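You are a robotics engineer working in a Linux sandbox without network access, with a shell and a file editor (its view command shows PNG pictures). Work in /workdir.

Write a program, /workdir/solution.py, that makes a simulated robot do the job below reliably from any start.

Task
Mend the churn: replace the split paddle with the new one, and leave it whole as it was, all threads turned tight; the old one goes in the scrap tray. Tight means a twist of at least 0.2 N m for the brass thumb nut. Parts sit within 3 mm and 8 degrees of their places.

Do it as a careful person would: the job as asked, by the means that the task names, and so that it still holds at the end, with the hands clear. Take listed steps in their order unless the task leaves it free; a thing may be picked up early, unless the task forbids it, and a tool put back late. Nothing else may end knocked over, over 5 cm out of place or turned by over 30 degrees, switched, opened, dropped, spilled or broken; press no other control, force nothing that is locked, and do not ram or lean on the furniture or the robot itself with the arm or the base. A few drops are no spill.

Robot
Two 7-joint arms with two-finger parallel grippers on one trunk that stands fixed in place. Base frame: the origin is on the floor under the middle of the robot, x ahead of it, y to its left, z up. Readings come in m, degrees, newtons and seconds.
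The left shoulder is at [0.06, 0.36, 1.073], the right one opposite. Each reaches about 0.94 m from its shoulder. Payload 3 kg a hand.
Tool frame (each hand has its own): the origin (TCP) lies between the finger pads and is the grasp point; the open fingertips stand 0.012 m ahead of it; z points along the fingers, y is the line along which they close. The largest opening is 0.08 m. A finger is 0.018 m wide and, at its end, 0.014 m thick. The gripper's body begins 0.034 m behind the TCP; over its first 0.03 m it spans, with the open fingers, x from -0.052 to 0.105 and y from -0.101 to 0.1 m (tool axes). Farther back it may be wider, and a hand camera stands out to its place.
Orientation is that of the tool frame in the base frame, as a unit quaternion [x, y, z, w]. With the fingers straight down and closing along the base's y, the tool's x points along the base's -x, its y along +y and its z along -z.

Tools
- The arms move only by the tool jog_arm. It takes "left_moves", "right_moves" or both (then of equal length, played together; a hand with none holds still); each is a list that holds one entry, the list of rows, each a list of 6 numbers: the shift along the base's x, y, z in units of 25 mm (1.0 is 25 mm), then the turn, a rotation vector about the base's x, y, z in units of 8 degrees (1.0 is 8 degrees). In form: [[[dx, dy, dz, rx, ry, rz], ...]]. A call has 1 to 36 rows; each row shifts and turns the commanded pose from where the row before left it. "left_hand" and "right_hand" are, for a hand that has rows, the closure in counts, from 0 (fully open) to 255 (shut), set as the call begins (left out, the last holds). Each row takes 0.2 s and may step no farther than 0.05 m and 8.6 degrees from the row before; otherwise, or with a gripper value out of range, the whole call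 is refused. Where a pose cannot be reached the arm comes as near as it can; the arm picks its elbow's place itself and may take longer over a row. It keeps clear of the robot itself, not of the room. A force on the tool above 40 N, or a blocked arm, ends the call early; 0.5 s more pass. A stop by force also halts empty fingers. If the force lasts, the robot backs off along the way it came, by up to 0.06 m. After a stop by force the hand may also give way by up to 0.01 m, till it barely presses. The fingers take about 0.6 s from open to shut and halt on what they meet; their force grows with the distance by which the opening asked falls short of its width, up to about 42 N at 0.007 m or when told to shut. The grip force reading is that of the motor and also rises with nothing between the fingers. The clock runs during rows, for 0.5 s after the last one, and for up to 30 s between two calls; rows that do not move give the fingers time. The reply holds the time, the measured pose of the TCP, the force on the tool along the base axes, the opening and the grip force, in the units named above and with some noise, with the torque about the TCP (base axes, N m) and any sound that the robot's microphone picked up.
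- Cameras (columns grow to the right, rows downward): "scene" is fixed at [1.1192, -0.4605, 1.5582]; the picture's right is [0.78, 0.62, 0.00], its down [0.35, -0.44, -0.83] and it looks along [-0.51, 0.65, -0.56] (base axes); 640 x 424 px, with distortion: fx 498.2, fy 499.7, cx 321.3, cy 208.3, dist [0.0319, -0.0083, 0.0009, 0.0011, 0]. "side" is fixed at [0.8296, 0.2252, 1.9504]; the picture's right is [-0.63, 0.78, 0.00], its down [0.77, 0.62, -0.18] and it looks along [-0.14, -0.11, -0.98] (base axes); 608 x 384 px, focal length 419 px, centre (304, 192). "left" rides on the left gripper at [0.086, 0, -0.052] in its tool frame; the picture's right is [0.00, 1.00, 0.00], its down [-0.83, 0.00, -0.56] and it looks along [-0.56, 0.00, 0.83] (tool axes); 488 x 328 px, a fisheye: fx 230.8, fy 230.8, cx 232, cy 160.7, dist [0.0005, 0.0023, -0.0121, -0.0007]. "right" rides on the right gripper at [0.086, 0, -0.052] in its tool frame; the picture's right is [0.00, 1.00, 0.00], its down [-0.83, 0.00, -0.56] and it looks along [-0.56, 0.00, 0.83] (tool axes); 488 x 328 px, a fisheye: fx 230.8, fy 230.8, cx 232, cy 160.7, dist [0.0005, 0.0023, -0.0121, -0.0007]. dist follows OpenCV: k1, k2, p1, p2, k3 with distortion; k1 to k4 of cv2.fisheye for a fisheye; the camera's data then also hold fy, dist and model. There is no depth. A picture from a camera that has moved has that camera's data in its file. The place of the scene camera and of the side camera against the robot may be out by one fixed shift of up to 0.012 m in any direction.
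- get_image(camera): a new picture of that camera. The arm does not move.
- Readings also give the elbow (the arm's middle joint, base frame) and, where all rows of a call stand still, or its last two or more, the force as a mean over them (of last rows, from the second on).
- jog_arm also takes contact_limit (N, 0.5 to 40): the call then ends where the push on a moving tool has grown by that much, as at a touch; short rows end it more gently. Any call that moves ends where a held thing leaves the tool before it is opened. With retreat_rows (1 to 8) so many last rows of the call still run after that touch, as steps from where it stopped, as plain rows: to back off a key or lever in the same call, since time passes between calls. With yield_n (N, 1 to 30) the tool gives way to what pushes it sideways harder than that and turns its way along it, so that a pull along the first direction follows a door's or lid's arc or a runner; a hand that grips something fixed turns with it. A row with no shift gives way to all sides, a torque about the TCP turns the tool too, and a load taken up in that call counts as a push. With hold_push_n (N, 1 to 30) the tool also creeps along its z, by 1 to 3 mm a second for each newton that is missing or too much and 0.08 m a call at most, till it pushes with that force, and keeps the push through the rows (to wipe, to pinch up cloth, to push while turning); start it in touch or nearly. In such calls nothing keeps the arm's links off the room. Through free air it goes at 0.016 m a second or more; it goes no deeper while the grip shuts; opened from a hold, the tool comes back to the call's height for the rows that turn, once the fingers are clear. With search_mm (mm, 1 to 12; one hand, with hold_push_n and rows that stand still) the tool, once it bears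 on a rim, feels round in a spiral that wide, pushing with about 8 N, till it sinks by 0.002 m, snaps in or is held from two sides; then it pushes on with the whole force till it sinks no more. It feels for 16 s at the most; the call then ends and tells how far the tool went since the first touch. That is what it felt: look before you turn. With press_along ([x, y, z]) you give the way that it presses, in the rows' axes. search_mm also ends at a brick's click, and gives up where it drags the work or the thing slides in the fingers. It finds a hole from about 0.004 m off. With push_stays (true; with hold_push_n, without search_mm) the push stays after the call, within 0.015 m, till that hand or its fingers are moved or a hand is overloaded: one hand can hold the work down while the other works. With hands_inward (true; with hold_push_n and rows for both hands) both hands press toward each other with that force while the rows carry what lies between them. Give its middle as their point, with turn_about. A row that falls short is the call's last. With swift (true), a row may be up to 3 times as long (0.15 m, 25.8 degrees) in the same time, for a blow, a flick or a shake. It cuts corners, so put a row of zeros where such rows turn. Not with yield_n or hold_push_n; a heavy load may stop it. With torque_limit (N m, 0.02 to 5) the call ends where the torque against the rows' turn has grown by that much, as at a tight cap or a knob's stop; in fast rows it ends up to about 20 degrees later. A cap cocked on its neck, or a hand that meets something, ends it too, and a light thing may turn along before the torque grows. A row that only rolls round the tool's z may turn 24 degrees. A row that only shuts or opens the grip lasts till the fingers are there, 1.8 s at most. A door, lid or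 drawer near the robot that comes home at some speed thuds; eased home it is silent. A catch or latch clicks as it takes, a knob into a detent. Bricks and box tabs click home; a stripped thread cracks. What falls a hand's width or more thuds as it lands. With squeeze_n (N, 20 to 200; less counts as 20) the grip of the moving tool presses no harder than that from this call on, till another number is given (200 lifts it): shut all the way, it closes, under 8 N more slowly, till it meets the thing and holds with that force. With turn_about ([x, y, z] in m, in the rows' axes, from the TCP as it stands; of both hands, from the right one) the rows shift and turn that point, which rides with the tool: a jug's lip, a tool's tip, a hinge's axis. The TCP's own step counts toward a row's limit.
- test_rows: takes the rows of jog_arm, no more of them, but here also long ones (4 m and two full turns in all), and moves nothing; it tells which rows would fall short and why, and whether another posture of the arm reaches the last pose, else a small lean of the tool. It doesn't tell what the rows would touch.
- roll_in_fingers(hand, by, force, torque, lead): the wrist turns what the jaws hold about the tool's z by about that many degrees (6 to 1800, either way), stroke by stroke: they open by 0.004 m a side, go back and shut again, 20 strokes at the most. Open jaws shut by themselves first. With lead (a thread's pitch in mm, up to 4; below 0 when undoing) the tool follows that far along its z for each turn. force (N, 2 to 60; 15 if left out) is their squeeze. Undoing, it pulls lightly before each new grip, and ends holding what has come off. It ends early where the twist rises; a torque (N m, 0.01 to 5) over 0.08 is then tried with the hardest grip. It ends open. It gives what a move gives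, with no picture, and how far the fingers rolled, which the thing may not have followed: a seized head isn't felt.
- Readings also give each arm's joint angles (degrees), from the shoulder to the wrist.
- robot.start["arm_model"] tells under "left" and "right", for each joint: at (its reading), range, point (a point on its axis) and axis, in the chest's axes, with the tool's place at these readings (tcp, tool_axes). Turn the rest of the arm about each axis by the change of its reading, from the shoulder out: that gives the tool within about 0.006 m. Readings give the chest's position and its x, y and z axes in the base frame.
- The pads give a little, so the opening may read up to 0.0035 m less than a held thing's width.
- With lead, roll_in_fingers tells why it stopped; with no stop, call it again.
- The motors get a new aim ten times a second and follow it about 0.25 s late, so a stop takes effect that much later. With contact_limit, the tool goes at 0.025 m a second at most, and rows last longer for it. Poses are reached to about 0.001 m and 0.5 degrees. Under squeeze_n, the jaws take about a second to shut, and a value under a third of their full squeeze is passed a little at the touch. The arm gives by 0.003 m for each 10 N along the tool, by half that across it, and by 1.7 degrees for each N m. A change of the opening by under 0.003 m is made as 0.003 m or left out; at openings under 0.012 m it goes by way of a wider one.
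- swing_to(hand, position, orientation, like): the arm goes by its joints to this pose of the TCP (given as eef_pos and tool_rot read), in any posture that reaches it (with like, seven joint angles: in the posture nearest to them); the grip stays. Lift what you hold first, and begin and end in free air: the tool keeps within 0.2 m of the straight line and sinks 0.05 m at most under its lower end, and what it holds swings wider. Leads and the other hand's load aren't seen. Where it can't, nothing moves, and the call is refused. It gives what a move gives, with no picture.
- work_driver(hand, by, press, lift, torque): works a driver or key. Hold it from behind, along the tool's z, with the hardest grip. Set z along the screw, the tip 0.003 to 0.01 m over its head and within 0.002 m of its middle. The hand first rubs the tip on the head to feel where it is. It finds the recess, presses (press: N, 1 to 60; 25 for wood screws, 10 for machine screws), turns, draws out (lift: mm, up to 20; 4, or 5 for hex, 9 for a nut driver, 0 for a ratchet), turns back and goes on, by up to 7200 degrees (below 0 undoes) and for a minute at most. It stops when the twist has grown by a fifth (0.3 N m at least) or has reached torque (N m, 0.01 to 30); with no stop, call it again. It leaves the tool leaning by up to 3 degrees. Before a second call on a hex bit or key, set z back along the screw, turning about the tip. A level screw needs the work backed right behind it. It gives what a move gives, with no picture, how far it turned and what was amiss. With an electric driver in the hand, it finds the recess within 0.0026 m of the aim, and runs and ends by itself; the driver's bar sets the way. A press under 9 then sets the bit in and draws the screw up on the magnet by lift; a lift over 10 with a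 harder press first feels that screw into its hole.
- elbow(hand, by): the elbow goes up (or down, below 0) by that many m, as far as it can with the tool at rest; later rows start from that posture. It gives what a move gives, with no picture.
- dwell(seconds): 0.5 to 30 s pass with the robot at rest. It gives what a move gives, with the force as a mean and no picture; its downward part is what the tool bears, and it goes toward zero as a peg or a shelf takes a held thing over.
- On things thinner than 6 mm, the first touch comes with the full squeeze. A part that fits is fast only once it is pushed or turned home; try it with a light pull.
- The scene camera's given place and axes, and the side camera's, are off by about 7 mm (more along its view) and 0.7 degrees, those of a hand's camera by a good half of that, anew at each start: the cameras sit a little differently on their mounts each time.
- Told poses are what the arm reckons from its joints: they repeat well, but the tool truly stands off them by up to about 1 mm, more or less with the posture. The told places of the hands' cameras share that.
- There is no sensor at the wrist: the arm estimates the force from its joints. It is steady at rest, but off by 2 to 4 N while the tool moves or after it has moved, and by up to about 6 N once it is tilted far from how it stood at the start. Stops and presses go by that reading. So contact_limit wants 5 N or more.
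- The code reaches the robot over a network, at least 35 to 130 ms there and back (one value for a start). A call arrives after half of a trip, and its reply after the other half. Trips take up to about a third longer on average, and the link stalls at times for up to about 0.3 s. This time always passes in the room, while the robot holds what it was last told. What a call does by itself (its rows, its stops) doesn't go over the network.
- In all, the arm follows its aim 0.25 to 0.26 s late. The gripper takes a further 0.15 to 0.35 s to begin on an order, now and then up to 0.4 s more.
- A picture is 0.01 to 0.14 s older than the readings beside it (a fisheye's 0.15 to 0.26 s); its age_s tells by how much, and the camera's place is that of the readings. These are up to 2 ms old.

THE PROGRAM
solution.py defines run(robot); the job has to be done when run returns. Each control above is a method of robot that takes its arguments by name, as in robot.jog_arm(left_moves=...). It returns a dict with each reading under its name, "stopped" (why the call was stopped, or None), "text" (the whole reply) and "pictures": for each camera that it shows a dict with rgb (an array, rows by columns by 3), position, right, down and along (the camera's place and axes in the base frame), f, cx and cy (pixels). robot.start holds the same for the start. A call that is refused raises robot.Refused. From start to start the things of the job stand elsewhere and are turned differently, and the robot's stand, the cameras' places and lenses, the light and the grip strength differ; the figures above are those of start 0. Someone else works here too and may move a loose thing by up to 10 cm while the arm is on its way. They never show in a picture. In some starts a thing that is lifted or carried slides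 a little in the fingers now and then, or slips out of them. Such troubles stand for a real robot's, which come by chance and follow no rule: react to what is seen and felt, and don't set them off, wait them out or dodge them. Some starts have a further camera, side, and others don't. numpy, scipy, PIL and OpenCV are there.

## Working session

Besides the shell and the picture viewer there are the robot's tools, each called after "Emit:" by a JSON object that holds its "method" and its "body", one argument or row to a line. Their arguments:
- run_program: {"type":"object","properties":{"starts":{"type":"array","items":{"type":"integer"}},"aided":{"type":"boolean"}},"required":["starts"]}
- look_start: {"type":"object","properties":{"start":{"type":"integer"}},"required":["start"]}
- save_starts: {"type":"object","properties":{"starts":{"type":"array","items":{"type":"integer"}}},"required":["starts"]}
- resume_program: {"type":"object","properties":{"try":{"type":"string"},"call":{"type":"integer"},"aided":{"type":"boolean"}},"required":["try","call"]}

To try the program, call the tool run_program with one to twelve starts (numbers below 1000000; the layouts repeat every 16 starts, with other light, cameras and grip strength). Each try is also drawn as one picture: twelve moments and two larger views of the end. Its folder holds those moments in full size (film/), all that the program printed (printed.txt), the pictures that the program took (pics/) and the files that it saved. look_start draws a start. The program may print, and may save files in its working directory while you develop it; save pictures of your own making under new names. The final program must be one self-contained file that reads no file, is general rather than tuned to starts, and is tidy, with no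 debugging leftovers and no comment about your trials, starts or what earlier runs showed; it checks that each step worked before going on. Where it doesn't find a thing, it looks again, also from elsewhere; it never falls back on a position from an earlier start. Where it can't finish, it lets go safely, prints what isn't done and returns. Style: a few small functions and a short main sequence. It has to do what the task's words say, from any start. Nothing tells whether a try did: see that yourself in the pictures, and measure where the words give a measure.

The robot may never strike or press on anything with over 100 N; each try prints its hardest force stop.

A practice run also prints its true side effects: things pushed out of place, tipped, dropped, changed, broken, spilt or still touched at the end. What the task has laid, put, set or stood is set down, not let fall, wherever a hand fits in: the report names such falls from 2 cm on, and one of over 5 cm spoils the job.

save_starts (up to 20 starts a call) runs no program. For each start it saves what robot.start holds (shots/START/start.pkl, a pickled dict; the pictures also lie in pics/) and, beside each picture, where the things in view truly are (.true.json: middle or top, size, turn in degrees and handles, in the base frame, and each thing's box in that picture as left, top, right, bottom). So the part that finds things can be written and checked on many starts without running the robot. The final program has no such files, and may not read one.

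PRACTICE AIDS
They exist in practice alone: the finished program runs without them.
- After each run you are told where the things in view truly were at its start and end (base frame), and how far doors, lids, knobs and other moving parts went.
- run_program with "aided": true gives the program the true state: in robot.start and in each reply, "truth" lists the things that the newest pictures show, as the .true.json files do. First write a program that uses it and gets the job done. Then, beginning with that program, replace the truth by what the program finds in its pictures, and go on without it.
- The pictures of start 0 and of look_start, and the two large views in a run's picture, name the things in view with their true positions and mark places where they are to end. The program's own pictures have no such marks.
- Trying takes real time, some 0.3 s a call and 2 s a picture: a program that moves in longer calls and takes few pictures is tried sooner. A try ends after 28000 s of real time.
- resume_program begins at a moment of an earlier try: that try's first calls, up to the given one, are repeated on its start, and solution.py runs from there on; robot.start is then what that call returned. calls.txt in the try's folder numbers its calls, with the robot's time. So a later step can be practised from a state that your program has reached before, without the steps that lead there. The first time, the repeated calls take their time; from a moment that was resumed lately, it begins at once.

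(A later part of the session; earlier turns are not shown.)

View /workdir/view/a.png

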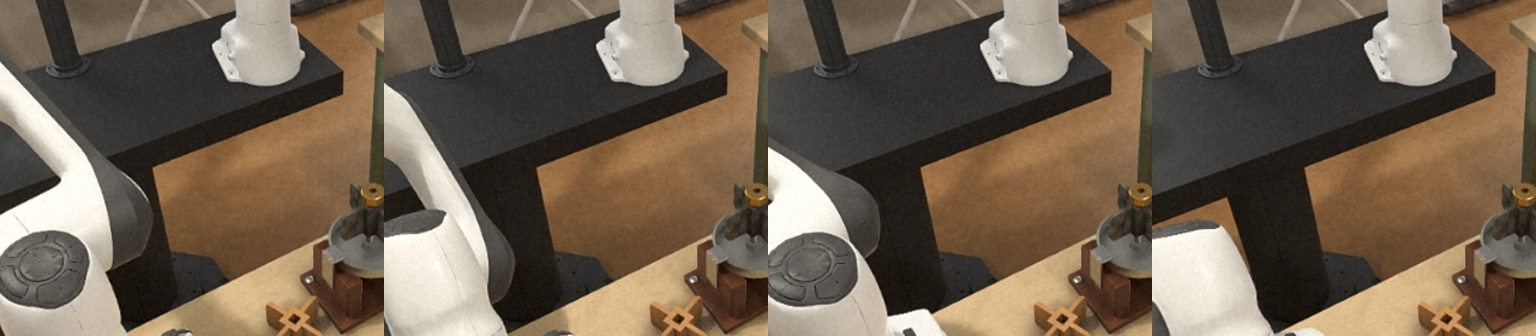

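```bash
cd /workdir && ls && wc -l src/*.py && cat dev/build.sh && cat src/a_head.py src/b_shapes.py
```

```text
__pycache__
dev
pics
runs
shots
solution.py
src
start0
view
   69 src/a_head.py
  117 src/b_shapes.py
  266 src/c_vision.py
  165 src/d_arm.py
  405 src/e_job.py
 1022 total
#!/bin/bash
cd /workdir; cat src/*.py > solution.py
[ "$1" = dev ] && cat dev/shim.py >> solution.py
python3 -m py_compile solution.py && wc -l solution.py
"""Mend the churn: undo the thumb nut, scrap the split paddle, fit the new one and turn the nut tight.

The parts are found by laying edge models over the hand cameras' pictures.
Poses are 4 x 4 matrices in the base frame; a part's origin is the middle of its foot.
"""
from collections import namedtuple
from itertools import product

import cv2
import numpy as np
from numpy.linalg import inv, norm
from scipy.spatial.transform import Rotation

MM = 0.001
TABLE_Z = 0.86
WORKSPACE = np.array([(0.50, 0.95), (-0.40, 0.50)])   # the x and y range in which the churn is looked for
BENCH = np.array([(-0.10, 0.30), (-0.46, 0.46)])      # the bench's top, counted from the churn


class Trouble(Exception):
    """A step that cannot be finished."""


class Slipped(Trouble):
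    """The thing that was carried has left the fingers."""


# ---------------------------------------------------------------- poses

def pose(place=(0, 0, 0), yaw=0.0, pitch=0.0, roll=0.0):
    T = np.eye(4)
    T[:3, :3] = Rotation.from_euler("ZYX", [yaw, pitch, roll], degrees=True).as_matrix()
    T[:3, 3] = place
    return T


def nudge(steps):
    """Poses from rows of a shift (mm) and a rotation vector (degrees)."""
    steps = np.asarray(steps, float)
    T = np.tile(np.eye(4), steps.shape[:-1] + (1, 1))
    T[..., :3, :3] = Rotation.from_rotvec(steps[..., 3:], degrees=True).as_matrix()
    T[..., :3, 3] = steps[..., :3] * MM
    return T


def apply(T, points):
    return points @ T[..., :3, :3].swapaxes(-1, -2) + T[..., None, :3, 3]


def raised(T, height):
    return pose((0, 0, height)) @ T


def heading(T):
    return np.degrees(np.arctan2(T[1, 0], T[0, 0]))


def turn_between(A, B):
    """The rotation vector, in degrees about the base's axes, that takes A to B."""
    return Rotation.from_matrix(B[:3, :3] @ A[:3, :3].T).as_rotvec(degrees=True)


def close(A, B, distance, angle):
    return norm(A[:3, 3] - B[:3, 3]) < distance and norm(turn_between(A, B)) < angle


DOWN = pose(pitch=180)   # fingers straight down, the camera on the robot's side


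# ---------------------------------------------------------------- shapes (in mm)

# edges: rows of a point and its edge's direction; solid: a test for inside;
# bulk: upright blocks to keep clear of, as middle x, y, half length, half width, rounding and height.
Shape = namedtuple("Shape", "edges solid bulk", defaults=[()])


def line(a, b, count):
    a, b = np.array(a, float), np.array(b, float)
    share = np.linspace(0.1, 0.9, count)[:, None]
    return np.hstack([a + (b - a) * share, np.tile((b - a) / norm(b - a), (count, 1))])


def ring(radius, z, count):
    angle = np.arange(count) * 2 * np.pi / count
    c, s, level = np.cos(angle), np.sin(angle), np.zeros(count)
    return np.c_[radius * c, radius * s, level + z, -s, c, level]


def mirrored(axes, *edges):
    """The edges with their mirror images across each of the named axes."""
    edges = np.vstack(edges)
    for axis in axes:
        edges = np.vstack([edges, edges * np.tile([-1 if name == axis else 1 for name in "xyz"], 2)])
    return edges


def fourfold(*edges):
    edges = mirrored("xy", *edges)
    return np.vstack([edges, edges[:, [1, 0, 2, 4, 3, 5]]])


def paddle_solid(x, y, z):
    near, far = np.minimum(abs(x), abs(y)), np.maximum(abs(x), abs(y))
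    corner = np.hypot(np.maximum(far - 35, 0), np.maximum(abs(z - 22) - 14, 0))
    return (far > 5.8) & ((far < 12.6) & (abs(z - 22) < 21.6) | (near < 2.5) & (corner < 7.2))


def nut_solid(x, y, z):
    radius = np.hypot(x, y)
    return (abs(z - 9) < 8.75) & (radius > 4.3) & (radius < np.interp(z, (5.5, 6.3, 17.2, 18), (9.7, 13.7, 13.7, 12.7)))


def churn_solid(x, y, z):
    x, y, radius = abs(x), abs(y), np.hypot(x, y)
    lid = (radius < 51.8) & (z > 72.3) & (z < np.where(radius > 49.3, 85.7, 75))
    clamps = (x < 12) & (y > 46.6) & (y < 62.8) & (abs(z - 87) < 1.3)
    posts = (x < 35) & (y > 35) & (y < 62) & (z < 72)
    return lid | clamps | posts | (np.maximum(x, y) < 4.5) & (z < 160)


def tray_solid(x, y, z):
    return (abs(x) < 79) & (abs(y) < 69) & (z < np.where((abs(x) > 75) | (abs(y) > 65), 21, 3))


def hand_shape(opening):
    """The dark finger pads, and all of the hand that the camera cannot see past."""
    gap = opening / MM / 2

    def solid(x, y, z):
        out, flare = abs(y) - gap, np.clip(-8 - z, 0, 14)
        fingers = (abs(x) < 10) & (z < 10.5) & (z > -36) & (out > 0.7 * flare - 0.5) & (out < 15.5 + flare)
        return fingers | (abs(x) < 22) & (z < -33) & (z > -100)

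    return Shape(mirrored("y", line((9.4, gap + 1, 8.2), (9.4, gap + 9.4, 8.2), 8),
                          line((9.4, gap + 9.4, -5), (9.4, gap + 9.4, 8.2), 12),
                          line((-7.6, gap + 1, -7.05), (-7.6, gap + 8.15, -7.05), 7),
                          line((-7.6, gap + 8.15, -7.05), (9.4, gap + 8.15, -7.05), 10)), solid)


PADDLE = Shape(fourfold(line((13, 3, 44), (13, 13, 44), 3), line((13, 3, 0), (13, 13, 0), 3),
                        line((13, 13, 0), (13, 13, 44), 4), line((5.5, 0, 44), (5.5, 5.5, 44), 3),
                        line((13, 2.9, 44), (36, 2.9, 44), 7), line((13, 2.9, 0.4), (36, 2.9, 0.4), 7),
                        line((43, 2.9, 7), (43, 2.9, 37), 7), line((39.3, 2.9, 42.8), (41.8, 2.9, 40.3), 2),
                        line((39.3, 2.9, 1.4), (41.8, 2.9, 3.9), 2), line((40.7, 0, 2.3), (40.7, 2, 2.3), 2)),
               paddle_solid, [(0, 0, 40, 0, 3, 44), (0, 0, 0, 40, 3, 44), (0, 0, 13, 13, 0, 44)])
NUT = Shape(np.vstack([ring(13, 18, 40), ring(14, 17.2, 40), ring(4, 18, 28), ring(14, 6.3, 40), ring(10, 0, 28),
                       ring(4, 0, 28)]), nut_solid, [(0, 0, 0, 0, 14, 18)])
CRANK = np.vstack([line((64, 48.5, 45), (107, 48.5, 45), 12), line((64, 63.5, 45), (107, 63.5, 45), 12),
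                   line((107, 50, 45), (107, 62, 45), 4), line((63, 5, 48), (63, 47, 48), 10)])
CHURN = Shape(np.vstack([ring(52.2, 86, 64), ring(49, 86, 64), ring(52.2, 72, 64), CRANK, mirrored(
    "xy", line((12.3, 46.2, 88.7), (12.3, 63.2, 88.7), 5), line((0, 63.2, 88.7), (12.3, 63.2, 88.7), 3),
    line((0, 46.2, 88.7), (12.3, 46.2, 88.7), 3), line((50.3, 0, 10), (50.3, 75.1, 10), 12),
    line((0, 75.1, 10), (50.3, 75.1, 10), 8))]), churn_solid,
    [(0, 0, 50, 75, 0, 10), (0, 0, 35, 62, 0, 72), (0, 0, 0, 0, 53, 86), (0, 0, 13, 65, 0, 89),
     (0, 0, 0, 0, 6, 160), (60, 28, 0, 30, 7, 52), (84, 56, 18, 0, 9, 54)])
TRAY = Shape(mirrored("xy", line((80, 0, 22), (80, 62, 22), 12), line((0, 70, 22), (72, 70, 22), 14),
                      line((80, 0, 1), (80, 62, 1), 12), line((0, 70, 1), (72, 70, 1), 14)),
             tray_solid, [(0, 0, 80, 70, 0, 22)])

PADDLE_SEAT = pose((0, 0, 0.104))   # in the churn's frame
NUT_SEAT = pose((0, 0, 0.148))
THREAD_START = pose((0, 0, 0.1555))   # where the nut rests before it is turned
PITCH = 1.25 * MM


def joined(*parts):
    """One shape from pairs of a shape and its pose; the poses only shift upward."""
    lifts = [(shape, T[2, 3] / MM) for shape, T in parts]
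    return Shape(np.vstack([shape.edges + [0, 0, lift, 0, 0, 0] for shape, lift in lifts]),
                 lambda x, y, z: np.any([shape.solid(x, y, z - lift) for shape, lift in lifts], axis=0))


WHOLE_CHURN = joined((CHURN, pose()), (PADDLE, PADDLE_SEAT), (NUT, NUT_SEAT))


def clearance(points, placed):
    """How far each point is from the nearest of the placed shapes."""
    gaps = [np.full(points.shape[:-1], np.inf)]
    for shape, T in placed:
        local = apply(inv(T), points)
        for block in np.array(shape.bulk) * MM:
            across = norm(np.maximum(abs(local[..., :2] - block[:2]) - block[2:4], 0), axis=-1) - block[4]
            gaps.append(np.hypot(np.maximum(across, 0), np.maximum(local[..., 2] - block[5], 0)))
    return np.min(gaps, axis=0)
```

```bash
cd /workdir && cat src/c_vision.py
```

```text
# ---------------------------------------------------------------- seeing

MOUNT = pose((0.086, 0, -0.0523), pitch=-34.25) @ pose(yaw=90)   # a hand camera in its tool's frame
SIGHT_STEPS = np.r_[0.8, 1.6, 3:130:2.5][:, None] * MM   # from a point toward the camera
CELL = 0.004                                             # of the bench's top view
HAND_STEPS = np.r_[55:120:5][:, None] * MM               # from the camera toward a point
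SURE = 0.54                                              # the share of a thing's edges that has to show


class View:
    """A hand camera's picture, with the pose and the opening of its hand."""

    def __init__(self, picture, tool, opening, mount):
        self.lens, self.tool, self.hand, self.mount = picture, tool, hand_shape(opening), mount
        self.image = cv2.GaussianBlur(picture["rgb"].astype(np.float32), (0, 0), 0.6)
        self.edge_maps = {}

    @property
    def camera(self):
        return self.tool @ self.mount

    def pixels(self, points):
        """Where points that are given in the camera's frame show in the picture."""
        x, y, z = np.moveaxis(points, -1, 0)
        off = np.hypot(x, y) + 1e-9
        angle = np.minimum(np.arctan2(off, z), 1.3)
        scale = angle * np.polyval(np.r_[self.lens["dist"][::-1], 1], angle * angle) / off
        return np.stack([self.lens["cx"] + self.lens["f"] * x * scale,
                         self.lens["cy"] + self.lens["fy"] * y * scale], -1)

    def shows(self, pixels):
        u, v = np.moveaxis(pixels, -1, 0)
        rows, columns = self.image.shape[:2]
        return ((u > 2) & (u < columns - 3) & (v > 2) & (v < rows - 3)
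                & (np.hypot(u - self.lens["cx"], v - self.lens["cy"]) < 1.02 * self.lens["f"]))

    def sample(self, pixels):
        return cv2.remap(self.image, pixels.astype(np.float32), None, cv2.INTER_CUBIC,
                         borderMode=cv2.BORDER_REPLICATE)

    def outline(self, edges, in_camera):
        """Each edge point's pixel and the edge's normal there."""
        at = self.pixels(apply(in_camera, edges[:, :3] * MM))
        along = self.pixels(apply(in_camera, (edges[:, :3] + 0.1 * edges[:, 3:]) * MM)) - at
        return at, along[..., ::-1] * [-1, 1] / (norm(along, axis=-1, keepdims=True) + 1e-9)

    def in_sight(self, points, others=()):
        """Which points show in the picture, hidden neither by the hand nor by the placed shapes."""
        eye = self.camera[:3, 3]
        length = norm(points - eye, axis=-1)[..., None, None]
        way = (points - eye)[..., None, :] / length
        seen = self.shows(self.pixels(apply(inv(self.camera), points)))
        for shape, T, steps in [(self.hand, self.tool, np.minimum(HAND_STEPS, length)),
                                *[(shape, T, np.maximum(length - SIGHT_STEPS, 0.02)) for shape, T in others]]:
            seen &= ~shape.solid(*np.moveaxis(apply(inv(T), eye + way * steps) / MM, -1, 0)).any(axis=-1)
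        return seen

    def visible(self, shape, T, others=(), stride=1):
        edges = shape.edges[::stride]
        if shape is self.hand:
            return edges
        return edges[self.in_sight(apply(T, edges[:, :3] * MM), [(shape, T), *others])]

    def edge_map(self, blur):
        """How clear an edge lies near each pixel, for twelve directions of its normal."""
        if 0 not in self.edge_maps:
            level = np.log(self.image + 25)
            gx, gy = (cv2.Sobel(level, -1, *order, scale=1 / 8) for order in ((1, 0), (0, 1)))
            xx, xy, yy = (gx * gx).sum(2), (gx * gy).sum(2), (gy * gy).sum(2)
            slopes = [np.sqrt(np.abs(np.cos(a) ** 2 * xx + np.sin(2 * a) * xy + np.sin(a) ** 2 * yy))
                      for a in np.arange(12, dtype=np.float32) * np.float32(np.pi / 12)]
            clear = [np.maximum(slopes[i] - 1.7 * slopes[i - 6], 0) for i in range(12)]
            self.edge_maps[0] = np.array([c / (c + 0.04) for c in clear])
        if blur not in self.edge_maps:
            self.edge_maps[blur] = np.array([cv2.GaussianBlur(m, (0, 0), blur) for m in self.edge_maps[0]])
        return self.edge_maps[blur]

    def rate(self, edges, poses, blur):
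        """How well the edge points lie on the picture's edges, for each of many poses."""
        at, normal = self.outline(edges, inv(self.camera) @ poses)
        seen = self.shows(at)
        u, v = np.moveaxis(np.rint(at * seen[..., None]).astype(int), -1, 0)
        way = np.rint(np.arctan2(normal[..., 1], normal[..., 0]) * 12 / np.pi).astype(int) % 12
        return (self.edge_map(blur)[way, v, u] * seen - 0.1).sum(-1) / np.sqrt(len(edges) + 10)

    def snap(self, edges, in_camera, reach):
        """The picture's edge within reach (pixels) of each edge point: its pixel, normal and weight."""
        at, normal = self.outline(edges, in_camera)
        offsets = np.arange(-reach - 1, reach + 1.1, 0.5)
        across = at[:, None] + normal[:, None] * offsets[:, None]
        profile = np.mean([self.sample(across + side * (normal[:, ::-1] * [-1, 1])[:, None])
                           for side in (-1, 0, 1)], axis=0)
        slope = norm(profile[:, 2:] - profile[:, :-2], axis=2)
        before, peak, after = slope[:, :-2], slope[:, 1:-1], slope[:, 2:]
        weight = np.where((peak > before) & (peak >= after) & (peak > 4), peak / (peak + 12), 0)
        exact = offsets[2:-2] + 0.25 * np.clip((before - after) / np.minimum(before - 2 * peak + after, -1e-6), -1, 1)
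        best = np.arange(len(at)), (weight * np.exp(-1.4 * (exact / reach) ** 2)).argmax(axis=1)
        return at + normal * exact[best][:, None], normal, weight[best] * self.shows(at)

    def top_view(self, area, height, others):
        """An area from above at this height: each cell's place, log colour and whether it is in sight."""
        x, y = np.meshgrid(np.arange(*area[0], CELL), np.arange(*area[1], CELL), indexing="ij")
        places = np.dstack([x, y, np.full_like(x, TABLE_Z + height)])
        at = self.pixels(apply(inv(self.camera), places))
        seen = self.in_sight(places)
        near = clearance(places, others) < 0.15
        seen[near] &= self.in_sight(places[near], others)
        colour = np.log(np.maximum(self.sample(at), 0) + 8)
        middle = seen & (abs(x - 0.78) < 0.14) & (abs(y - 0.1) < 0.4)
        wood = np.percentile(colour[middle], 60, axis=0) if middle.any() else colour.mean(axis=(0, 1))
        return places, colour - wood, seen


def search(view, shape, guesses, span, others=(), pivot=pose()):
    """The best pose within span (mm and degrees, at the pivot) of any of the guesses, from coarse to fine."""
    dice, span = np.random.default_rng(0), np.array(span, float)
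    for keep in (4, 2, 1):
        found = []
        for guess in guesses:
            edges = view.visible(shape, guess, others, stride=len(shape.edges) // 250 + 1)
            pixel = norm(guess[:3, 3] - view.camera[:3, 3]) / view.lens["f"] / MM
            trials = guess @ pivot @ nudge(dice.uniform(-1, 1, (500, 6)) * span) @ inv(pivot)
            marks = view.rate(edges, trials, float(np.clip(round(0.07 * span[:3].max() / pixel), 0.7, 4)))
            found.append((marks.max(), trials[marks.argmax()]))
        guesses = [T for _, T in sorted(found, key=lambda pair: -pair[0])[:keep]]
        span = span * 0.33
    return guesses[0]


def adjust(sightings, in_camera, doubt):
    """Least squares on edges: the numbers x for which in_camera(x) lays each sighting on its picture.

    A sighting is a view with edge points; doubt is how far each number may plausibly be from zero.
    Also gives the share of the edge points that the pictures bear out.
    """
    doubt = np.array(doubt, float)
    free = np.flatnonzero(doubt)
    x = np.zeros(len(doubt))
    for reach in (4, 3, 2, 1.5, 1.5):
        snaps = [view.snap(edges, T, reach) for (view, edges), T in zip(sightings, in_camera(x))]
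        target, normal, weight = (np.concatenate(part) for part in zip(*snaps))

        def misses(numbers):
            at = [view.pixels(apply(T, edges[:, :3] * MM)) for (view, edges), T in zip(sightings, in_camera(numbers))]
            return ((np.concatenate(at) - target) * normal).sum(axis=1)

        miss = misses(x)
        slope = np.stack([misses(x + 0.001 * step) - miss for step in np.diag(doubt)[free]], axis=1) / 0.001
        step = np.zeros(len(free))
        for _ in range(6):
            trust = weight / (1 + ((miss + slope @ step) / (0.3 * reach)) ** 2)
            step = -np.linalg.solve(slope.T @ (slope * trust[:, None]) + np.eye(len(free)),
                                    slope.T @ (trust * miss) + x[free] / doubt[free])
        x[free] += step * doubt[free]
    return x, np.mean((weight > 0.35) & (abs(misses(x)) < 0.8))


def refine(view, shape, T, doubt, others=(), pivot=pose()):
    """A shape's exact pose near T, and the share of its edges that the picture bears out."""
    edges = view.visible(shape, T, others)
    if len(edges) < 25:
        return T, 0.0
    x, support = adjust([(view, edges)], lambda x: [inv(view.camera) @ T @ pivot @ nudge(x) @ inv(pivot)], doubt)
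    return T @ pivot @ nudge(x) @ inv(pivot), support


def mount_from_fingers(view):
    """How the camera truly sits on the hand, from where the finger pads show."""
    starts = [view.tool @ nudge([x, y, z, 0, 0, 0]) for x in (-12, 0, 12) for y in (-12, 0, 12) for z in (-12, 0, 12)]
    seeming = search(view, view.hand, starts, (7, 7, 7, 0, 0, 0))
    rough = inv(seeming) @ view.camera
    x, support = adjust([(view, view.hand.edges)], lambda x: [inv(rough @ nudge(x))], (4, 4, 4, 0.3, 0.3, 0.3))
    return rough @ nudge(x), support


# The colour cues take a log colour relative to the bench's wood.
def darkness(c):
    return np.clip(-c[..., 1] - 0.4, 0, 0.6) * (c[..., 2] - c[..., 0] < 0.7)


def orange(c):
    return np.clip(c[..., 0] - c[..., 2] - 0.15, 0, 0.4) * (c[..., 0] > c[..., 1] + 0.06)


def brassy(c):
    return np.clip(c[..., 1] - c[..., 2] - 0.15, 0, 0.5)


def blue(c):
    return np.clip(c[..., 2] - c[..., 0] - 0.2, 0, 0.5)


class Thing:
    """Something on the bench: how it looks, how it is held, and where it was last seen.

    The cue, height and radius describe its patch of colour; yaws are the turns worth trying.
    """

    def __init__(self, name, shape, cue, height, radius, yaws, grips=(), seat=None):
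        self.name, self.shape, self.grips, self.seat = name, shape, grips, seat
        self.cue, self.height, self.radius, self.yaws = cue, height, radius, yaws
        self.area, self.place = WORKSPACE, None


def candidates(view, thing, others, count=4):
    """The likeliest poses on the bench: where the thing's colour stands out and its edges fit best."""
    places, colour, seen = view.top_view(thing.area, thing.height, others)
    cue = (thing.cue(colour) * seen).astype(np.float32)
    patch, surround = (cv2.GaussianBlur(cue, (0, 0), width * thing.radius / CELL) for width in (0.5, 2))
    stride = int(thing.radius / 0.03) + 1
    places, cue = places[::stride, ::stride].reshape(-1, 3), (patch - surround)[::stride, ::stride].ravel()
    cue[clearance(places, others) < 0.01] = 0
    likely = np.argsort(-cue)[:min(np.sum(cue > max(0.015, 0.2 * cue.max())), 900)]
    if not len(likely):
        return []
    poses = np.array([[pose(yaw=yaw) for yaw in thing.yaws]] * len(likely))
    poses[..., :3, 3] = places[likely, None] - (0, 0, thing.height)
    stride = len(thing.shape.edges) // 320 + 1
    marks = np.array([view.rate(view.visible(thing.shape, T, (), stride), poses[:, i], 1.5)
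                      for i, T in enumerate(poses[0])])
    best = []
    for i in np.argsort(-marks.max(axis=0)):
        T = poses[i, marks[:, i].argmax()]
        if len(best) < count and all(not close(T, other, 0.4 * thing.radius, 360) for other in best):
            best.append(T)
    return best


def find(view, thing, others):
    """The pose of a thing that stands anywhere on the bench, and how well the picture bears it out."""
    fits = [find_near(view, thing, T, others) for T in candidates(view, thing, others)]
    return max(fits, default=(None, 0.0),
               key=lambda fit: (fit[1] >= SURE, view.rate(view.visible(thing.shape, fit[0], others), fit[0], 0)))


def find_near(view, thing, guess, others):
    """As find, for a thing that stands upright close to the guess."""
    turn = 10 if len(thing.yaws) > 1 else 0
    rough = search(view, thing.shape, [guess] * 2, (12, 12, 1, 0, 0, turn), others)
    return refine(view, thing.shape, rough, (3, 3, 1, 0, 0, turn / 2), others)


def find_in_hand(view, thing, grip):
    """As find, for a held thing, which may have slid or tipped between the pads."""
    def fit(T):
        for _ in range(2):
            T, support = refine(view, thing.shape, T, (2, 0.4, 2, 0.5, 3, 2), pivot=grip)
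        return T, support

    as_gripped = fit(view.tool @ inv(grip))
    if as_gripped[1] > 0.72:
        return as_gripped
    tipped = [view.tool @ nudge((0, 0, 0, 0, tip, 0)) @ inv(grip) for tip in range(-30, 31, 6)]
    slid = [fit(search(view, thing.shape, [T], (9, 0.5, 9, 0.5, 3, 4), pivot=grip)) for T in tipped]
    return max([as_gripped, *[(T, support - 0.03) for T, support in slid]], key=lambda found: found[1])


def bare_wood(view, area, others):
    """The places on the bench, and how much bare wood lies around each."""
    places, colour, seen = view.top_view(area, 0, others)
    colour = cv2.GaussianBlur(colour, (0, 0), 1)
    plain = (np.ptp(colour, axis=2) < 0.22) & (np.hypot(*np.gradient(colour[..., 1])) < 0.045)
    bare = cv2.distanceTransform(np.pad(seen & plain, 1).astype(np.uint8), cv2.DIST_L2, 5)
    return places, bare[1:-1, 1:-1] * CELL
```

```bash
cd /workdir && cat src/d_arm.py
```

```text
# ---------------------------------------------------------------- the arms

TRAVEL_Z = TABLE_Z + 0.22   # a carried paddle clears the spindle at this height of the TCP
WRIST_REACH = 0.719         # from the shoulder
TWIST = 147                 # how far the last joint may turn to either side of its middle


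def lattice(xs, ys, zs):
    return np.stack(np.meshgrid(xs, ys, zs), -1).reshape(-1, 3) * MM


PALM = np.vstack([lattice((-26, 0, 26), range(-100, 101, 20), (-34, -60, -85, -110)),
                  lattice((-52, -39, 45, 65, 85, 105), (-25, 0, 25), (-34, -55, -80))])
HULL = np.vstack([PALM, lattice((-9, 9), (-41, -24, 24, 41), (4, -15))])


class Arm:
    """One arm with its last readings, the pose it was last told (aim) and its newest picture."""

    def __init__(self, robot, side):
        self.robot, self.side, self.sign = robot, side, 1 if side == "left" else -1
        self.shoulder = np.add(robot.start["chest position"], robot.start["arm_model"][side]["point"][1])
        self.rest = pose((0.42, 0.42 * self.sign, 1.25)) @ DOWN
        self.mount, self.load = MOUNT, None
        self.read(robot.start)
        self.aim = self.tool
        self.view = View(robot.start["pictures"][side], self.tool, self.opening, self.mount)

    def read(self, reply):
        self.tool = pose(reply[self.side + "_eef_pos"])
        self.tool[:3, :3] = Rotation.from_quat(reply[self.side + "_tool_rot"]).as_matrix()
        self.opening, self.stopped = reply[self.side + "_gripper_width"], reply["stopped"]
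        self.twist = reply[self.side + "_ft_torque"][2]
        if self.load and (self.opening < 0.003 or "left the tool" in (self.stopped or "")):
            thing, self.load, self.aim = self.load, None, self.tool
            raise Slipped(f"the {thing.name} slipped out of the fingers")
        return reply

    def look(self):
        picture = self.robot.get_image(camera=self.side)["pictures"][self.side]
        self.view = View(picture, self.tool, self.opening, self.mount)
        return self.view

    def middle_yaw(self, T):
        """The hand's yaw at this place with the last joint in the middle of its range."""
        x, y, _ = T[:3, 3] - self.shoulder
        return np.degrees(np.arctan2(y, x)) - 45 * self.sign

    def numbers(self, T):
        """Place, yaw, pitch and roll of a hand that points down; the yaw is counted from the middle yaw."""
        yaw, pitch, roll = Rotation.from_matrix((T @ inv(DOWN))[:3, :3]).as_euler("ZYX", degrees=True)
        middle = self.middle_yaw(T)
        return np.r_[T[:3, 3], middle + (yaw - middle + 180) % 360 - 180, pitch, roll]

    def wrist(self, T):
        flange = T[:3, 3] - 0.207 * T[:3, 2]
        back = np.cross(T[:3, 2], np.cross(self.shoulder - flange, T[:3, 2]))
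        return flange + 0.088 * back / norm(back)

    def spare_reach(self, T):
        return WRIST_REACH - norm(self.wrist(T) - self.shoulder)

    def within_reach(self, T):
        """The pose, drawn toward the shoulder as far as it has to be."""
        for _ in range(3):
            way = (self.shoulder - T[:3, 3]) * (1, 1, 0)
            T = pose(way / norm(way) * max(0.008 - self.spare_reach(T), 0)) @ T
        return T

    def above(self, T):
        return self.within_reach(raised(T, max(TRAVEL_Z - T[2, 3], 0)))

    def room(self, T, placed):
        """The least gap between the hand or wrist and the bench or the placed shapes."""
        hand, wrist = apply(T, HULL), self.wrist(T)
        forearm = np.linspace(wrist, wrist + 0.3 * (self.shoulder - wrist), 8)
        return min(hand[:, 2].min() - TABLE_Z, clearance(hand, placed).min(), clearance(forearm, placed).min() - 0.065)

    def can_work(self, T, lift, placed, margin):
        """Whether the hand can come down to this pose with a margin, the last stretch (lift) straight."""
        top, twist = raised(T, lift), abs(self.numbers(T)[3] - self.middle_yaw(T))
        if min(self.spare_reach(T), self.spare_reach(top), (TWIST + 12 - twist) * MM) < margin:
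            return False
        way = [T, raised(T, lift / 2), top, *self.path(top, self.above(top), 0.03)]
        return all(self.room(step, placed) > margin for step in way)

    def path(self, A, B, step):
        a, b = self.numbers(A), self.numbers(B)
        count = int(np.ceil(max(norm(b[:3] - a[:3]) / step, norm(b[3:] - a[3:]) / 7.5, 1e-6)))
        return [pose(x[:3], *x[3:]) @ DOWN for x in np.linspace(a, b, count + 1)[1:]]

    def follow(self, path, opening=None, **options):
        """Plays a path of poses; False if the arm was stopped on the way."""
        if opening is not None:
            options[self.side + "_hand"] = round(255 * (1 - opening / 0.08))
        for first in range(0, len(path), 36):
            steps = [self.aim, *path[first:first + 36]]
            rows = [np.r_[(B - A)[:3, 3] / 0.025, turn_between(A, B) / 8].tolist() for A, B in zip(steps, steps[1:])]
            self.aim = steps[-1]
            self.read(self.robot.jog_arm(**{self.side + "_moves": [rows]}, **options))
            if self.stopped or "hold_push_n" in options or not close(self.aim, self.tool, 0.007, 4):
                self.aim = self.tool
            if self.stopped:
                return False
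        return True

    def travel(self, goal, opening=None):
        """Goes to the goal, by way of the travel height unless it is near."""
        for _ in range(3):
            path, near = [], close(self.aim, goal, 0.03, 15)
            if not near:
                start, end = self.above(self.aim), self.above(goal)
                path = self.path(self.aim, start, 0.035) + [self.within_reach(T) for T in self.path(start, end, 0.035)]
            path += self.path((path or [self.aim])[-1], goal, 0.03) + [goal]
            if self.follow(path, opening) and close(self.tool, goal, 0.005, 3):
                return
            self.aim = self.tool
        raise Trouble(f"the {self.side} arm does not get to its place")

    def settle(self, goal, tolerance):
        """Goes to a goal nearby and takes out what the arm falls short by."""
        if not close(self.aim, goal, 0.3 * MM, 0.2):
            self.follow(self.path(self.aim, goal, 0.02))
        for _ in range(3):
            if close(self.tool, goal, tolerance, 0.8):
                return
            aim = self.numbers(self.aim) + 0.7 * (self.numbers(goal) - self.numbers(self.tool))
            self.follow(self.path(self.aim, pose(aim[:3], *aim[3:]) @ DOWN, 0.02))

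    def feel(self, rise, force):
        """Goes straight up (or down) till something resists; False if it does."""
        return self.follow(self.path(self.aim, raised(self.aim, rise), 0.005), contact_limit=force)

    def lower(self, height, slack):
        """Feels its way down to a height of the TCP; whether it came within slack of it."""
        for _ in range(2):
            self.feel(height - self.tool[2, 3], 8)
            if self.tool[2, 3] < height + slack:
                return True
        return False

    def lift(self, rise):
        self.follow(self.path(self.aim, raised(self.aim, rise), 0.02))

    def roll(self, angle, rise=0.0, **options):
        """Turns the hand about the upright through its TCP; False if it was stopped."""
        shares = np.linspace(0, 1, int(abs(angle) // 23) + 2)[1:]
        place = self.aim[:3, 3]
        return self.follow([pose(place + (0, 0, rise * s), angle * s) @ pose(-place) @ self.aim for s in shares],
                           **options)

    def grip(self, width):
        """Shuts the fingers; whether they have met something of this width."""
        self.follow([self.aim], opening=0)
        return abs(self.opening - width) < 0.0035

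    def release(self, opening):
        self.load = None
        for _ in range(3):
            self.follow([self.aim], opening)
            if self.opening > opening - 0.004:
                return
        raise Trouble(f"the {self.side} hand does not open")
```

```bash
cd /workdir && cat src/e_job.py
```

```text
# ---------------------------------------------------------------- the workplace

HOVER = 0.05          # the hand looks at a thing from this far above its grip
SPINDLE_LIFT = 0.07   # draws a paddle clear of the spindle
GAPE = 0.054          # the opening with which the hand comes down
MARGINS = (0.009, 0.003)   # in reach and room: the one preferred, and the least
NUT_GRIP, NUT_WIDTH = pose((0, 0, 0.016)), 0.0272
LOOKOUTS = [("left", 0.52, 0.15), ("left", 0.55, -0.08), ("left", 0.52, 0.42), ("left", 0.68, 0.2),
            ("right", 0.52, -0.25), ("right", 0.68, -0.15)]

# Where a thing may be put: places in the frame of what it goes onto (None for the bench), the best first;
# the step of the turns that will do; how far it comes straight down; how much too high it may come to rest.
Target = namedtuple("Target", "onto places step lift slack")


# The hand's pose in a thing's frame, the width between the pads, and how awkward the grip is.
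Grip = namedtuple("Grip", "pose width mark")


def grips(shape, place, width, yaws, leans, mark=0):
    options = [Grip(pose(yaw=yaw) @ place @ pose(pitch=-lean) @ pose(yaw=flip) @ DOWN, width, mark + abs(lean) + flip / 15)
               for lean in leans for flip in (0, 180) for yaw in yaws]
    return [grip for grip in options if clearance(apply(grip.pose, PALM), [(shape, pose())]).min() > 0.004]


# A paddle is best held in balance, across the corners of its hub; a vane serves where that is out of reach.
HUB_GRIPS = grips(PADDLE, pose((0, 0, 0.035)), 0.0368, range(45, 360, 90), range(-21, 22, 7))
VANE_GRIPS = grips(PADDLE, pose((-0.031, 0, 0.032)), 0.006, range(0, 360, 90), range(-21, 36, 7), mark=100)
NUT_GRIPS = grips(NUT, NUT_GRIP, NUT_WIDTH, range(0, 360, 30), range(-21, 36, 7))


def turned(T, step):
    return [T @ pose(yaw=yaw) for yaw in range(0, 360, step)]


class Job:
    """The arms and the things of the job."""

    def __init__(self, robot):
        self.arms = {side: Arm(robot, side) for side in ("left", "right")}
        self.arm = self.arms["left"]
        paddle = 0.025, 0.035, range(0, 90, 15), HUB_GRIPS + VANE_GRIPS, PADDLE_SEAT
        self.churn = Thing("churn", CHURN, darkness, 0.06, 0.07, range(0, 360, 20))
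        self.tray = Thing("scrap tray", TRAY, blue, 0.012, 0.07, range(0, 180, 15))
        self.old = Thing("split paddle", PADDLE, darkness, *paddle)
        self.new = Thing("new paddle", PADDLE, orange, *paddle)
        self.nut = Thing("thumb nut", NUT, brassy, 0.01, 0.014, [0], NUT_GRIPS, THREAD_START)

    def around(self, thing=None):
        """The shapes and places of all other things that stand somewhere."""
        return [(other.shape, other.place) for other in (self.churn, self.tray, self.old, self.new, self.nut)
                if other is not thing and other.place is not None]

    def use(self, arm):
        """Gives the bench to this arm; the other one withdraws."""
        for other in self.arms.values():
            if other is not arm and not close(other.aim, other.rest, 0.01, 5):
                other.travel(other.rest)
        self.arm = arm
        return arm


def outlooks(job):
    """The newest picture, and then one from each lookout. A hand that holds something does all the looking."""
    yield job.arm.view
    for side, x, y in LOOKOUTS:
        if side == job.arm.side or not job.arm.load:
            arm = job.use(job.arms[side])
            arm.travel(arm.within_reach(pose((x, y, 1.22)) @ DOWN), None if arm.load else 0.08)
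            yield arm.look()


def spot(job, view, thing, refuted=()):
    """Whether the picture shows the thing, where it was or elsewhere; its place is brought up to date."""
    others = job.around(thing) + [(thing.shape, T) for T in refuted]
    place, support = find_near(view, thing, thing.place, others) if thing.place is not None else (None, 0)
    if support < SURE + 0.1:
        place, support = max((place, support), find(view, thing, others), key=lambda fit: fit[1])
    if support >= SURE:
        thing.place = place
    return support >= SURE


def seek(job, thing, refuted=()):
    if not any(spot(job, view, thing, refuted) for view in outlooks(job)):
        raise Trouble(f"the {thing.name} is nowhere to be seen")


def parking(job, thing):
    """Places on bare wood for a thing: roomy, near the churn and in easy reach."""
    places, bare = job.wood
    room = np.minimum(bare, clearance(places, job.around(thing))) - thing.radius
    marks = (4 * np.minimum(room, 0.055) - 0.3 * norm(places - job.churn.place[:3, 3], axis=-1)
             - np.maximum(norm(places[..., :2] - job.arm.shoulder[:2], axis=-1) - 0.68, 0))
    best = places[room > 0.025][np.argsort(-marks[room > 0.025])]
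    return Target(None, [pose(place) for place in best[:40]], 30, HOVER, 0.005)


# ---------------------------------------------------------------- carrying

def frame_of(target):
    return target.onto.place if target.onto else pose()


def goal_for(job, arm, thing, grip, target, margins):
    """The best goal that the hand can serve with this grip, in the target's frame, or None."""
    frame, others = frame_of(target), job.around(thing)
    for margin in margins:
        for place in target.places:
            for goal in sorted(turned(place, target.step), key=lambda T: abs(arm.numbers(frame @ T @ grip)[3])):
                if arm.can_work(frame @ goal @ grip, target.lift, others, margin):
                    return goal
    return None


def plan(job, thing, target):
    """The arm, grip and straight lift to take a thing with: suited to the target if that can be."""
    draw = HOVER if thing.place[2, 3] < TABLE_Z + 0.05 else SPINDLE_LIFT

    def awkwardness(option):
        arm, grip, margin, direct = option
        yaw = arm.numbers(thing.place @ grip.pose)[3]
        return grip.mark + 10 * (arm.side == "right") + abs(yaw) / 15 + 25 * (margin < MARGINS[0]) + 50 * (not direct)

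    for arm, grip, margin, direct in sorted(product(job.arms.values(), thing.grips, MARGINS, (True, False)), key=awkwardness):
        if arm.can_work(thing.place @ grip.pose, draw, job.around(thing), margin):
            if not direct or goal_for(job, arm, thing, grip.pose, target, [margin]) is not None:
                return arm, grip, draw
    raise Trouble(f"neither hand gets at the {thing.name}")


def pick(job, thing, target):
    """Takes a thing up; it is looked at once more from just above, since it may have been moved."""
    refuted = []
    for _ in range(7):
        arm, grip, draw = plan(job, thing, target)
        top = raised(thing.place @ grip.pose, HOVER)
        job.use(arm).travel(top, GAPE)
        if not spot(job, arm.look(), thing):
            if draw == HOVER:
                refuted, thing.place = [*refuted, thing.place], None
            seek(job, thing, refuted)
        hold = thing.place @ grip.pose
        if not (close(arm.tool, raised(hold, HOVER), 0.012, 8) and arm.can_work(hold, draw, job.around(thing), 0)):
            continue
        arm.settle(raised(hold, HOVER), 1.2 * MM)
        if arm.lower(hold[2, 3], 0.003) and arm.grip(grip.width):
            arm.load, arm.held = thing, grip.pose
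            if arm.feel(draw, 15):
                return
        arm.release(GAPE)
        arm.lift(top[2, 3] - arm.aim[2, 3])
    raise Trouble(f"the {thing.name} cannot be picked up")


def sight(job, target):
    """Looks how the held thing sits in the fingers, and gives the target's frame as the same picture shows it."""
    arm = job.arm
    carried, support = find_in_hand(arm.look(), arm.load, arm.held)
    if support >= SURE:
        arm.held = inv(carried) @ arm.tool
    arm.load.place = arm.tool @ inv(arm.held)
    if target.onto is job.churn:
        place, support = find_near(arm.view, job.churn, job.churn.place, job.around(job.churn))
        return place if support >= SURE else job.churn.place
    if target.onto:
        seek(job, target.onto)
    return frame_of(target)


def lower_onto(job, target, height):
    """Lowers the held thing till it rests; on the spindle it feels round for the hole if it has to."""
    arm = job.arm
    if arm.lower(height - 0.003, 0.003 + target.slack):
        return True
    if target.onto is job.churn:
        arm.follow([arm.aim] * 2, hold_push_n=7, search_mm=4, press_along=[0, 0, -1])
    return arm.tool[2, 3] < height + target.slack


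def put(job, target):
    """Sets the held thing down and lets go; False if the hand cannot serve the target as it holds the thing."""
    arm, thing = job.arm, job.arm.load
    for _ in range(7):
        goal = goal_for(job, arm, thing, arm.held, target, MARGINS)
        if goal is None:
            return False
        arm.travel(raised(frame_of(target) @ goal @ arm.held, target.lift))
        goal = sight(job, target) @ goal
        hand = goal @ arm.held
        top = raised(hand, target.lift)
        if not (close(arm.tool, top, 0.012, 8) and arm.can_work(hand, target.lift, job.around(thing), 0)):
            continue
        arm.settle(top, target.slack / 4)
        if lower_onto(job, target, hand[2, 3]):
            thing.place = goal
            arm.release(GAPE)
            arm.lift(HOVER)
            return True
        arm.feel(top[2, 3] - arm.aim[2, 3], 20)
        if not target.onto:
            target = target._replace(places=[T for T in target.places if not close(T, goal, 0.08, 360)])
    return False


def carry(job, thing, target):
    """Brings a thing to the target and sees that it is there; takes it up again if it is not."""
    for _ in range(6):
        try:
            if not job.arm.load:
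                pick(job, thing, target)
            arrived = put(job, target)
            if not arrived and not put(job, parking(job, thing)):
                raise Trouble(f"the {thing.name} cannot be set down")
        except Slipped as slip:
            print(f"{slip}; looking for it")
            job.arm.release(0.08)
            arrived, thing.place = False, job.churn.place @ thing.seat
        meant = thing.place
        job.arm.look()
        seek(job, thing)
        if arrived and close(thing.place, meant, 0.003 if target.onto is job.churn else 0.015, 360):
            return
    raise Trouble(f"the {thing.name} does not stay in its place")


# ---------------------------------------------------------------- the thumb nut on its stud

STROKE = 2 * TWIST
CLIMB = PITCH * STROKE / 360
TIGHT = 0.27   # N m, with something in hand for the error of the reading


def take_hold(job, way):
    """Grips the nut on its stud, with the wrist wound back for a full stroke (way 1 undoes, -1 tightens)."""
    arm = job.use(job.arms["left"])
    hold = pose(job.nut.place[:3, 3]) @ NUT_GRIP
    yaw = arm.middle_yaw(hold) - way * TWIST
    if not close(arm.aim, hold, 0.07, 360):
        arm.travel(raised(hold, HOVER) @ DOWN, GAPE)
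    arm.roll(yaw - arm.numbers(arm.aim)[3])
    hold = hold @ pose(yaw=yaw) @ DOWN
    if arm.aim[2, 3] > hold[2, 3] + 0.006:
        arm.settle(raised(hold, 0.025), 1.0 * MM)
        arm.lower(hold[2, 3], 0.003)
    arm.settle(hold, 1.2 * MM)
    if not arm.grip(NUT_WIDTH):
        raise Trouble("the fingers do not find the thumb nut on its stud")


def twist_borne(job):
    """Leans on the nut in small steps, and gives the twist that it stood.

    The reading drifts as the arm moves, so the twist is what it loses when the fingers open at rest.
    """
    arm, borne = job.arm, 0.0
    take_hold(job, -1)
    slack = arm.twist
    for _ in range(60):
        arm.roll(-2)
        if arm.twist - slack > TIGHT:
            loaded = arm.twist
            arm.release(0.038)
            slack, borne = arm.twist, loaded - arm.twist
            if borne > TIGHT:
                return borne
            arm.grip(NUT_WIDTH)
    arm.release(0.038)
    return borne


# ---------------------------------------------------------------- the steps

def calibrate(job):
    """Finds how each camera sits on its hand, from where the fingers show."""
    for arm in job.arms.values():
        arm.mount, support = mount_from_fingers(arm.view)
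        if support < 0.6:
            job.use(arm).travel(pose((0.6, 0.25 * arm.sign, 1.15)) @ DOWN)
            arm.mount, support = mount_from_fingers(arm.look())
        arm.view.mount = arm.mount
    job.use(job.arms["left"])


def place_churn(job, place):
    job.churn.place, job.old.place, job.nut.place = place, place @ PADDLE_SEAT, place @ NUT_SEAT
    for thing in (job.tray, job.old, job.new, job.nut):
        thing.area = place[:2, 3:] + BENCH


def measure_churn(job, whole):
    """Looks at the churn closely from two opposite sides, which also trues up the left camera."""
    arm = job.use(job.arms["left"])
    arm.travel(pose(job.nut.place[:3, 3]) @ raised(NUT_GRIP, 0.04) @ DOWN, GAPE)
    views = [arm.look()]
    churn, _ = find_near(arm.view, whole, whole.place, ())
    arm.roll(-170)
    arm.follow([arm.aim])
    views.append(arm.look())
    sightings = [(view, view.visible(whole.shape, churn)) for view in views]
    x, support = adjust(sightings, lambda x: [inv(view.tool @ nudge(x[6:]) @ arm.mount) @ churn @ nudge(x[:6])
                                              for view in views], (2, 2, 1, 0, 0, 1, 0.3, 0.3, 0.3, 0.5, 0.5, 0.5))
    if support >= SURE:
        arm.mount = nudge(x[6:]) @ arm.mount
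        place_churn(job, churn @ nudge(x[:6]))
    return support >= SURE


def survey(job):
    """Finds the churn, bare wood for the nut, the tray and the new paddle."""
    for _ in range(3):
        job.churn.place = job.old.place = job.nut.place = None
        whole = Thing("churn", WHOLE_CHURN, darkness, 0.06, 0.07, range(0, 360, 20))
        seek(job, whole)
        whole.place = max((find_near(job.arm.view, whole, T, ()) for T in turned(whole.place, 90)),
                          key=lambda fit: fit[1])[0]
        place_churn(job, whole.place)
        for view in outlooks(job):
            job.wood = [part[::5, ::5] for part in bare_wood(view, job.nut.area + (0.02, -0.02), job.around())]
            if len(parking(job, job.new).places) > 10:
                break
        seek(job, job.tray)
        seek(job, job.new)
        if measure_churn(job, whole):
            return
    raise Trouble("the churn does not show clearly from close by")


def undo_nut(job):
    """Unscrews the nut stroke by stroke, till a light pull brings it away."""
    arm = job.arms["left"]
    for _ in range(16):
        take_hold(job, 1)
        if arm.roll(STROKE, CLIMB):
            job.nut.place = raised(job.nut.place, CLIMB)
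        if arm.feel(0.02, 8):
            arm.load, arm.held = job.nut, NUT_GRIP @ DOWN
            return
        arm.release(0.038)
    raise Trouble("the thumb nut does not come off")


def park_nut(job):
    carry(job, job.nut, parking(job, job.nut))


def scrap_old_paddle(job):
    floor = [pose((x, y, 0.005)) for x, y in [(0, 0), (0, 0.015), (0, -0.015), (0.02, 0), (-0.02, 0)]]
    carry(job, job.old, Target(job.tray, floor, 30, HOVER, 0.007))


def fit_new_paddle(job):
    carry(job, job.new, Target(job.churn, [PADDLE_SEAT], 90, SPINDLE_LIFT, 0.0025))


def seat_nut(job):
    carry(job, job.nut, Target(job.churn, [THREAD_START], 30, 0.02, 0.0025))


def tighten_nut(job):
    """Runs the nut down till the pads slip on it, sees that it is home, and measures the twist."""
    arm, home = job.arms["left"], job.churn.place @ NUT_SEAT
    gap = THREAD_START[2, 3] - NUT_SEAT[2, 3]
    for _ in range(4):
        for _ in range(int(gap / CLIMB) + 2):
            job.nut.place = raised(home, gap)
            take_hold(job, -1)
            arm.roll(-STROKE, -min(CLIMB, gap))
            arm.release(0.038)
            gap = max(gap - CLIMB, 0)
        twist = twist_borne(job)
        arm.lift(0.03)
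        seen, support = find_near(arm.look(), job.nut, home, job.around(job.nut))
        gap = max(seen[2, 3] - home[2, 3], 0) if support >= SURE else 0
        if twist > TIGHT and support >= SURE and close(seen, home, 0.002, 360):
            print(f"The thumb nut is home and stands a twist of {twist:.2f} N m.")
            return
    raise Trouble("the thumb nut does not turn tight")


def withdraw(job):
    """Sets down what is still held, and takes both hands clear."""
    if job.arm.load and not put(job, parking(job, job.arm.load)):
        job.arm.feel(TABLE_Z - job.arm.aim[2, 3], 8)
    job.arm.release(GAPE)
    job.arm.lift(0.02)
    job.use(None)


STEPS = (calibrate, survey, undo_nut, park_nut, scrap_old_paddle, fit_new_paddle, seat_nut, tighten_nut)


def run(robot):
    job, left = Job(robot), list(STEPS)
    try:
        while left:
            left[0](job)
            left.pop(0)
        print("The churn is mended.")
    except (Trouble, robot.Refused) as why:
        print(f"Stopped: {why}. Not done:", ", ".join(step.__name__.replace("_", " ") for step in left))
    try:
        withdraw(job)
    except (Trouble, robot.Refused) as why:
        print(f"The hands are not clear: {why}")
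```

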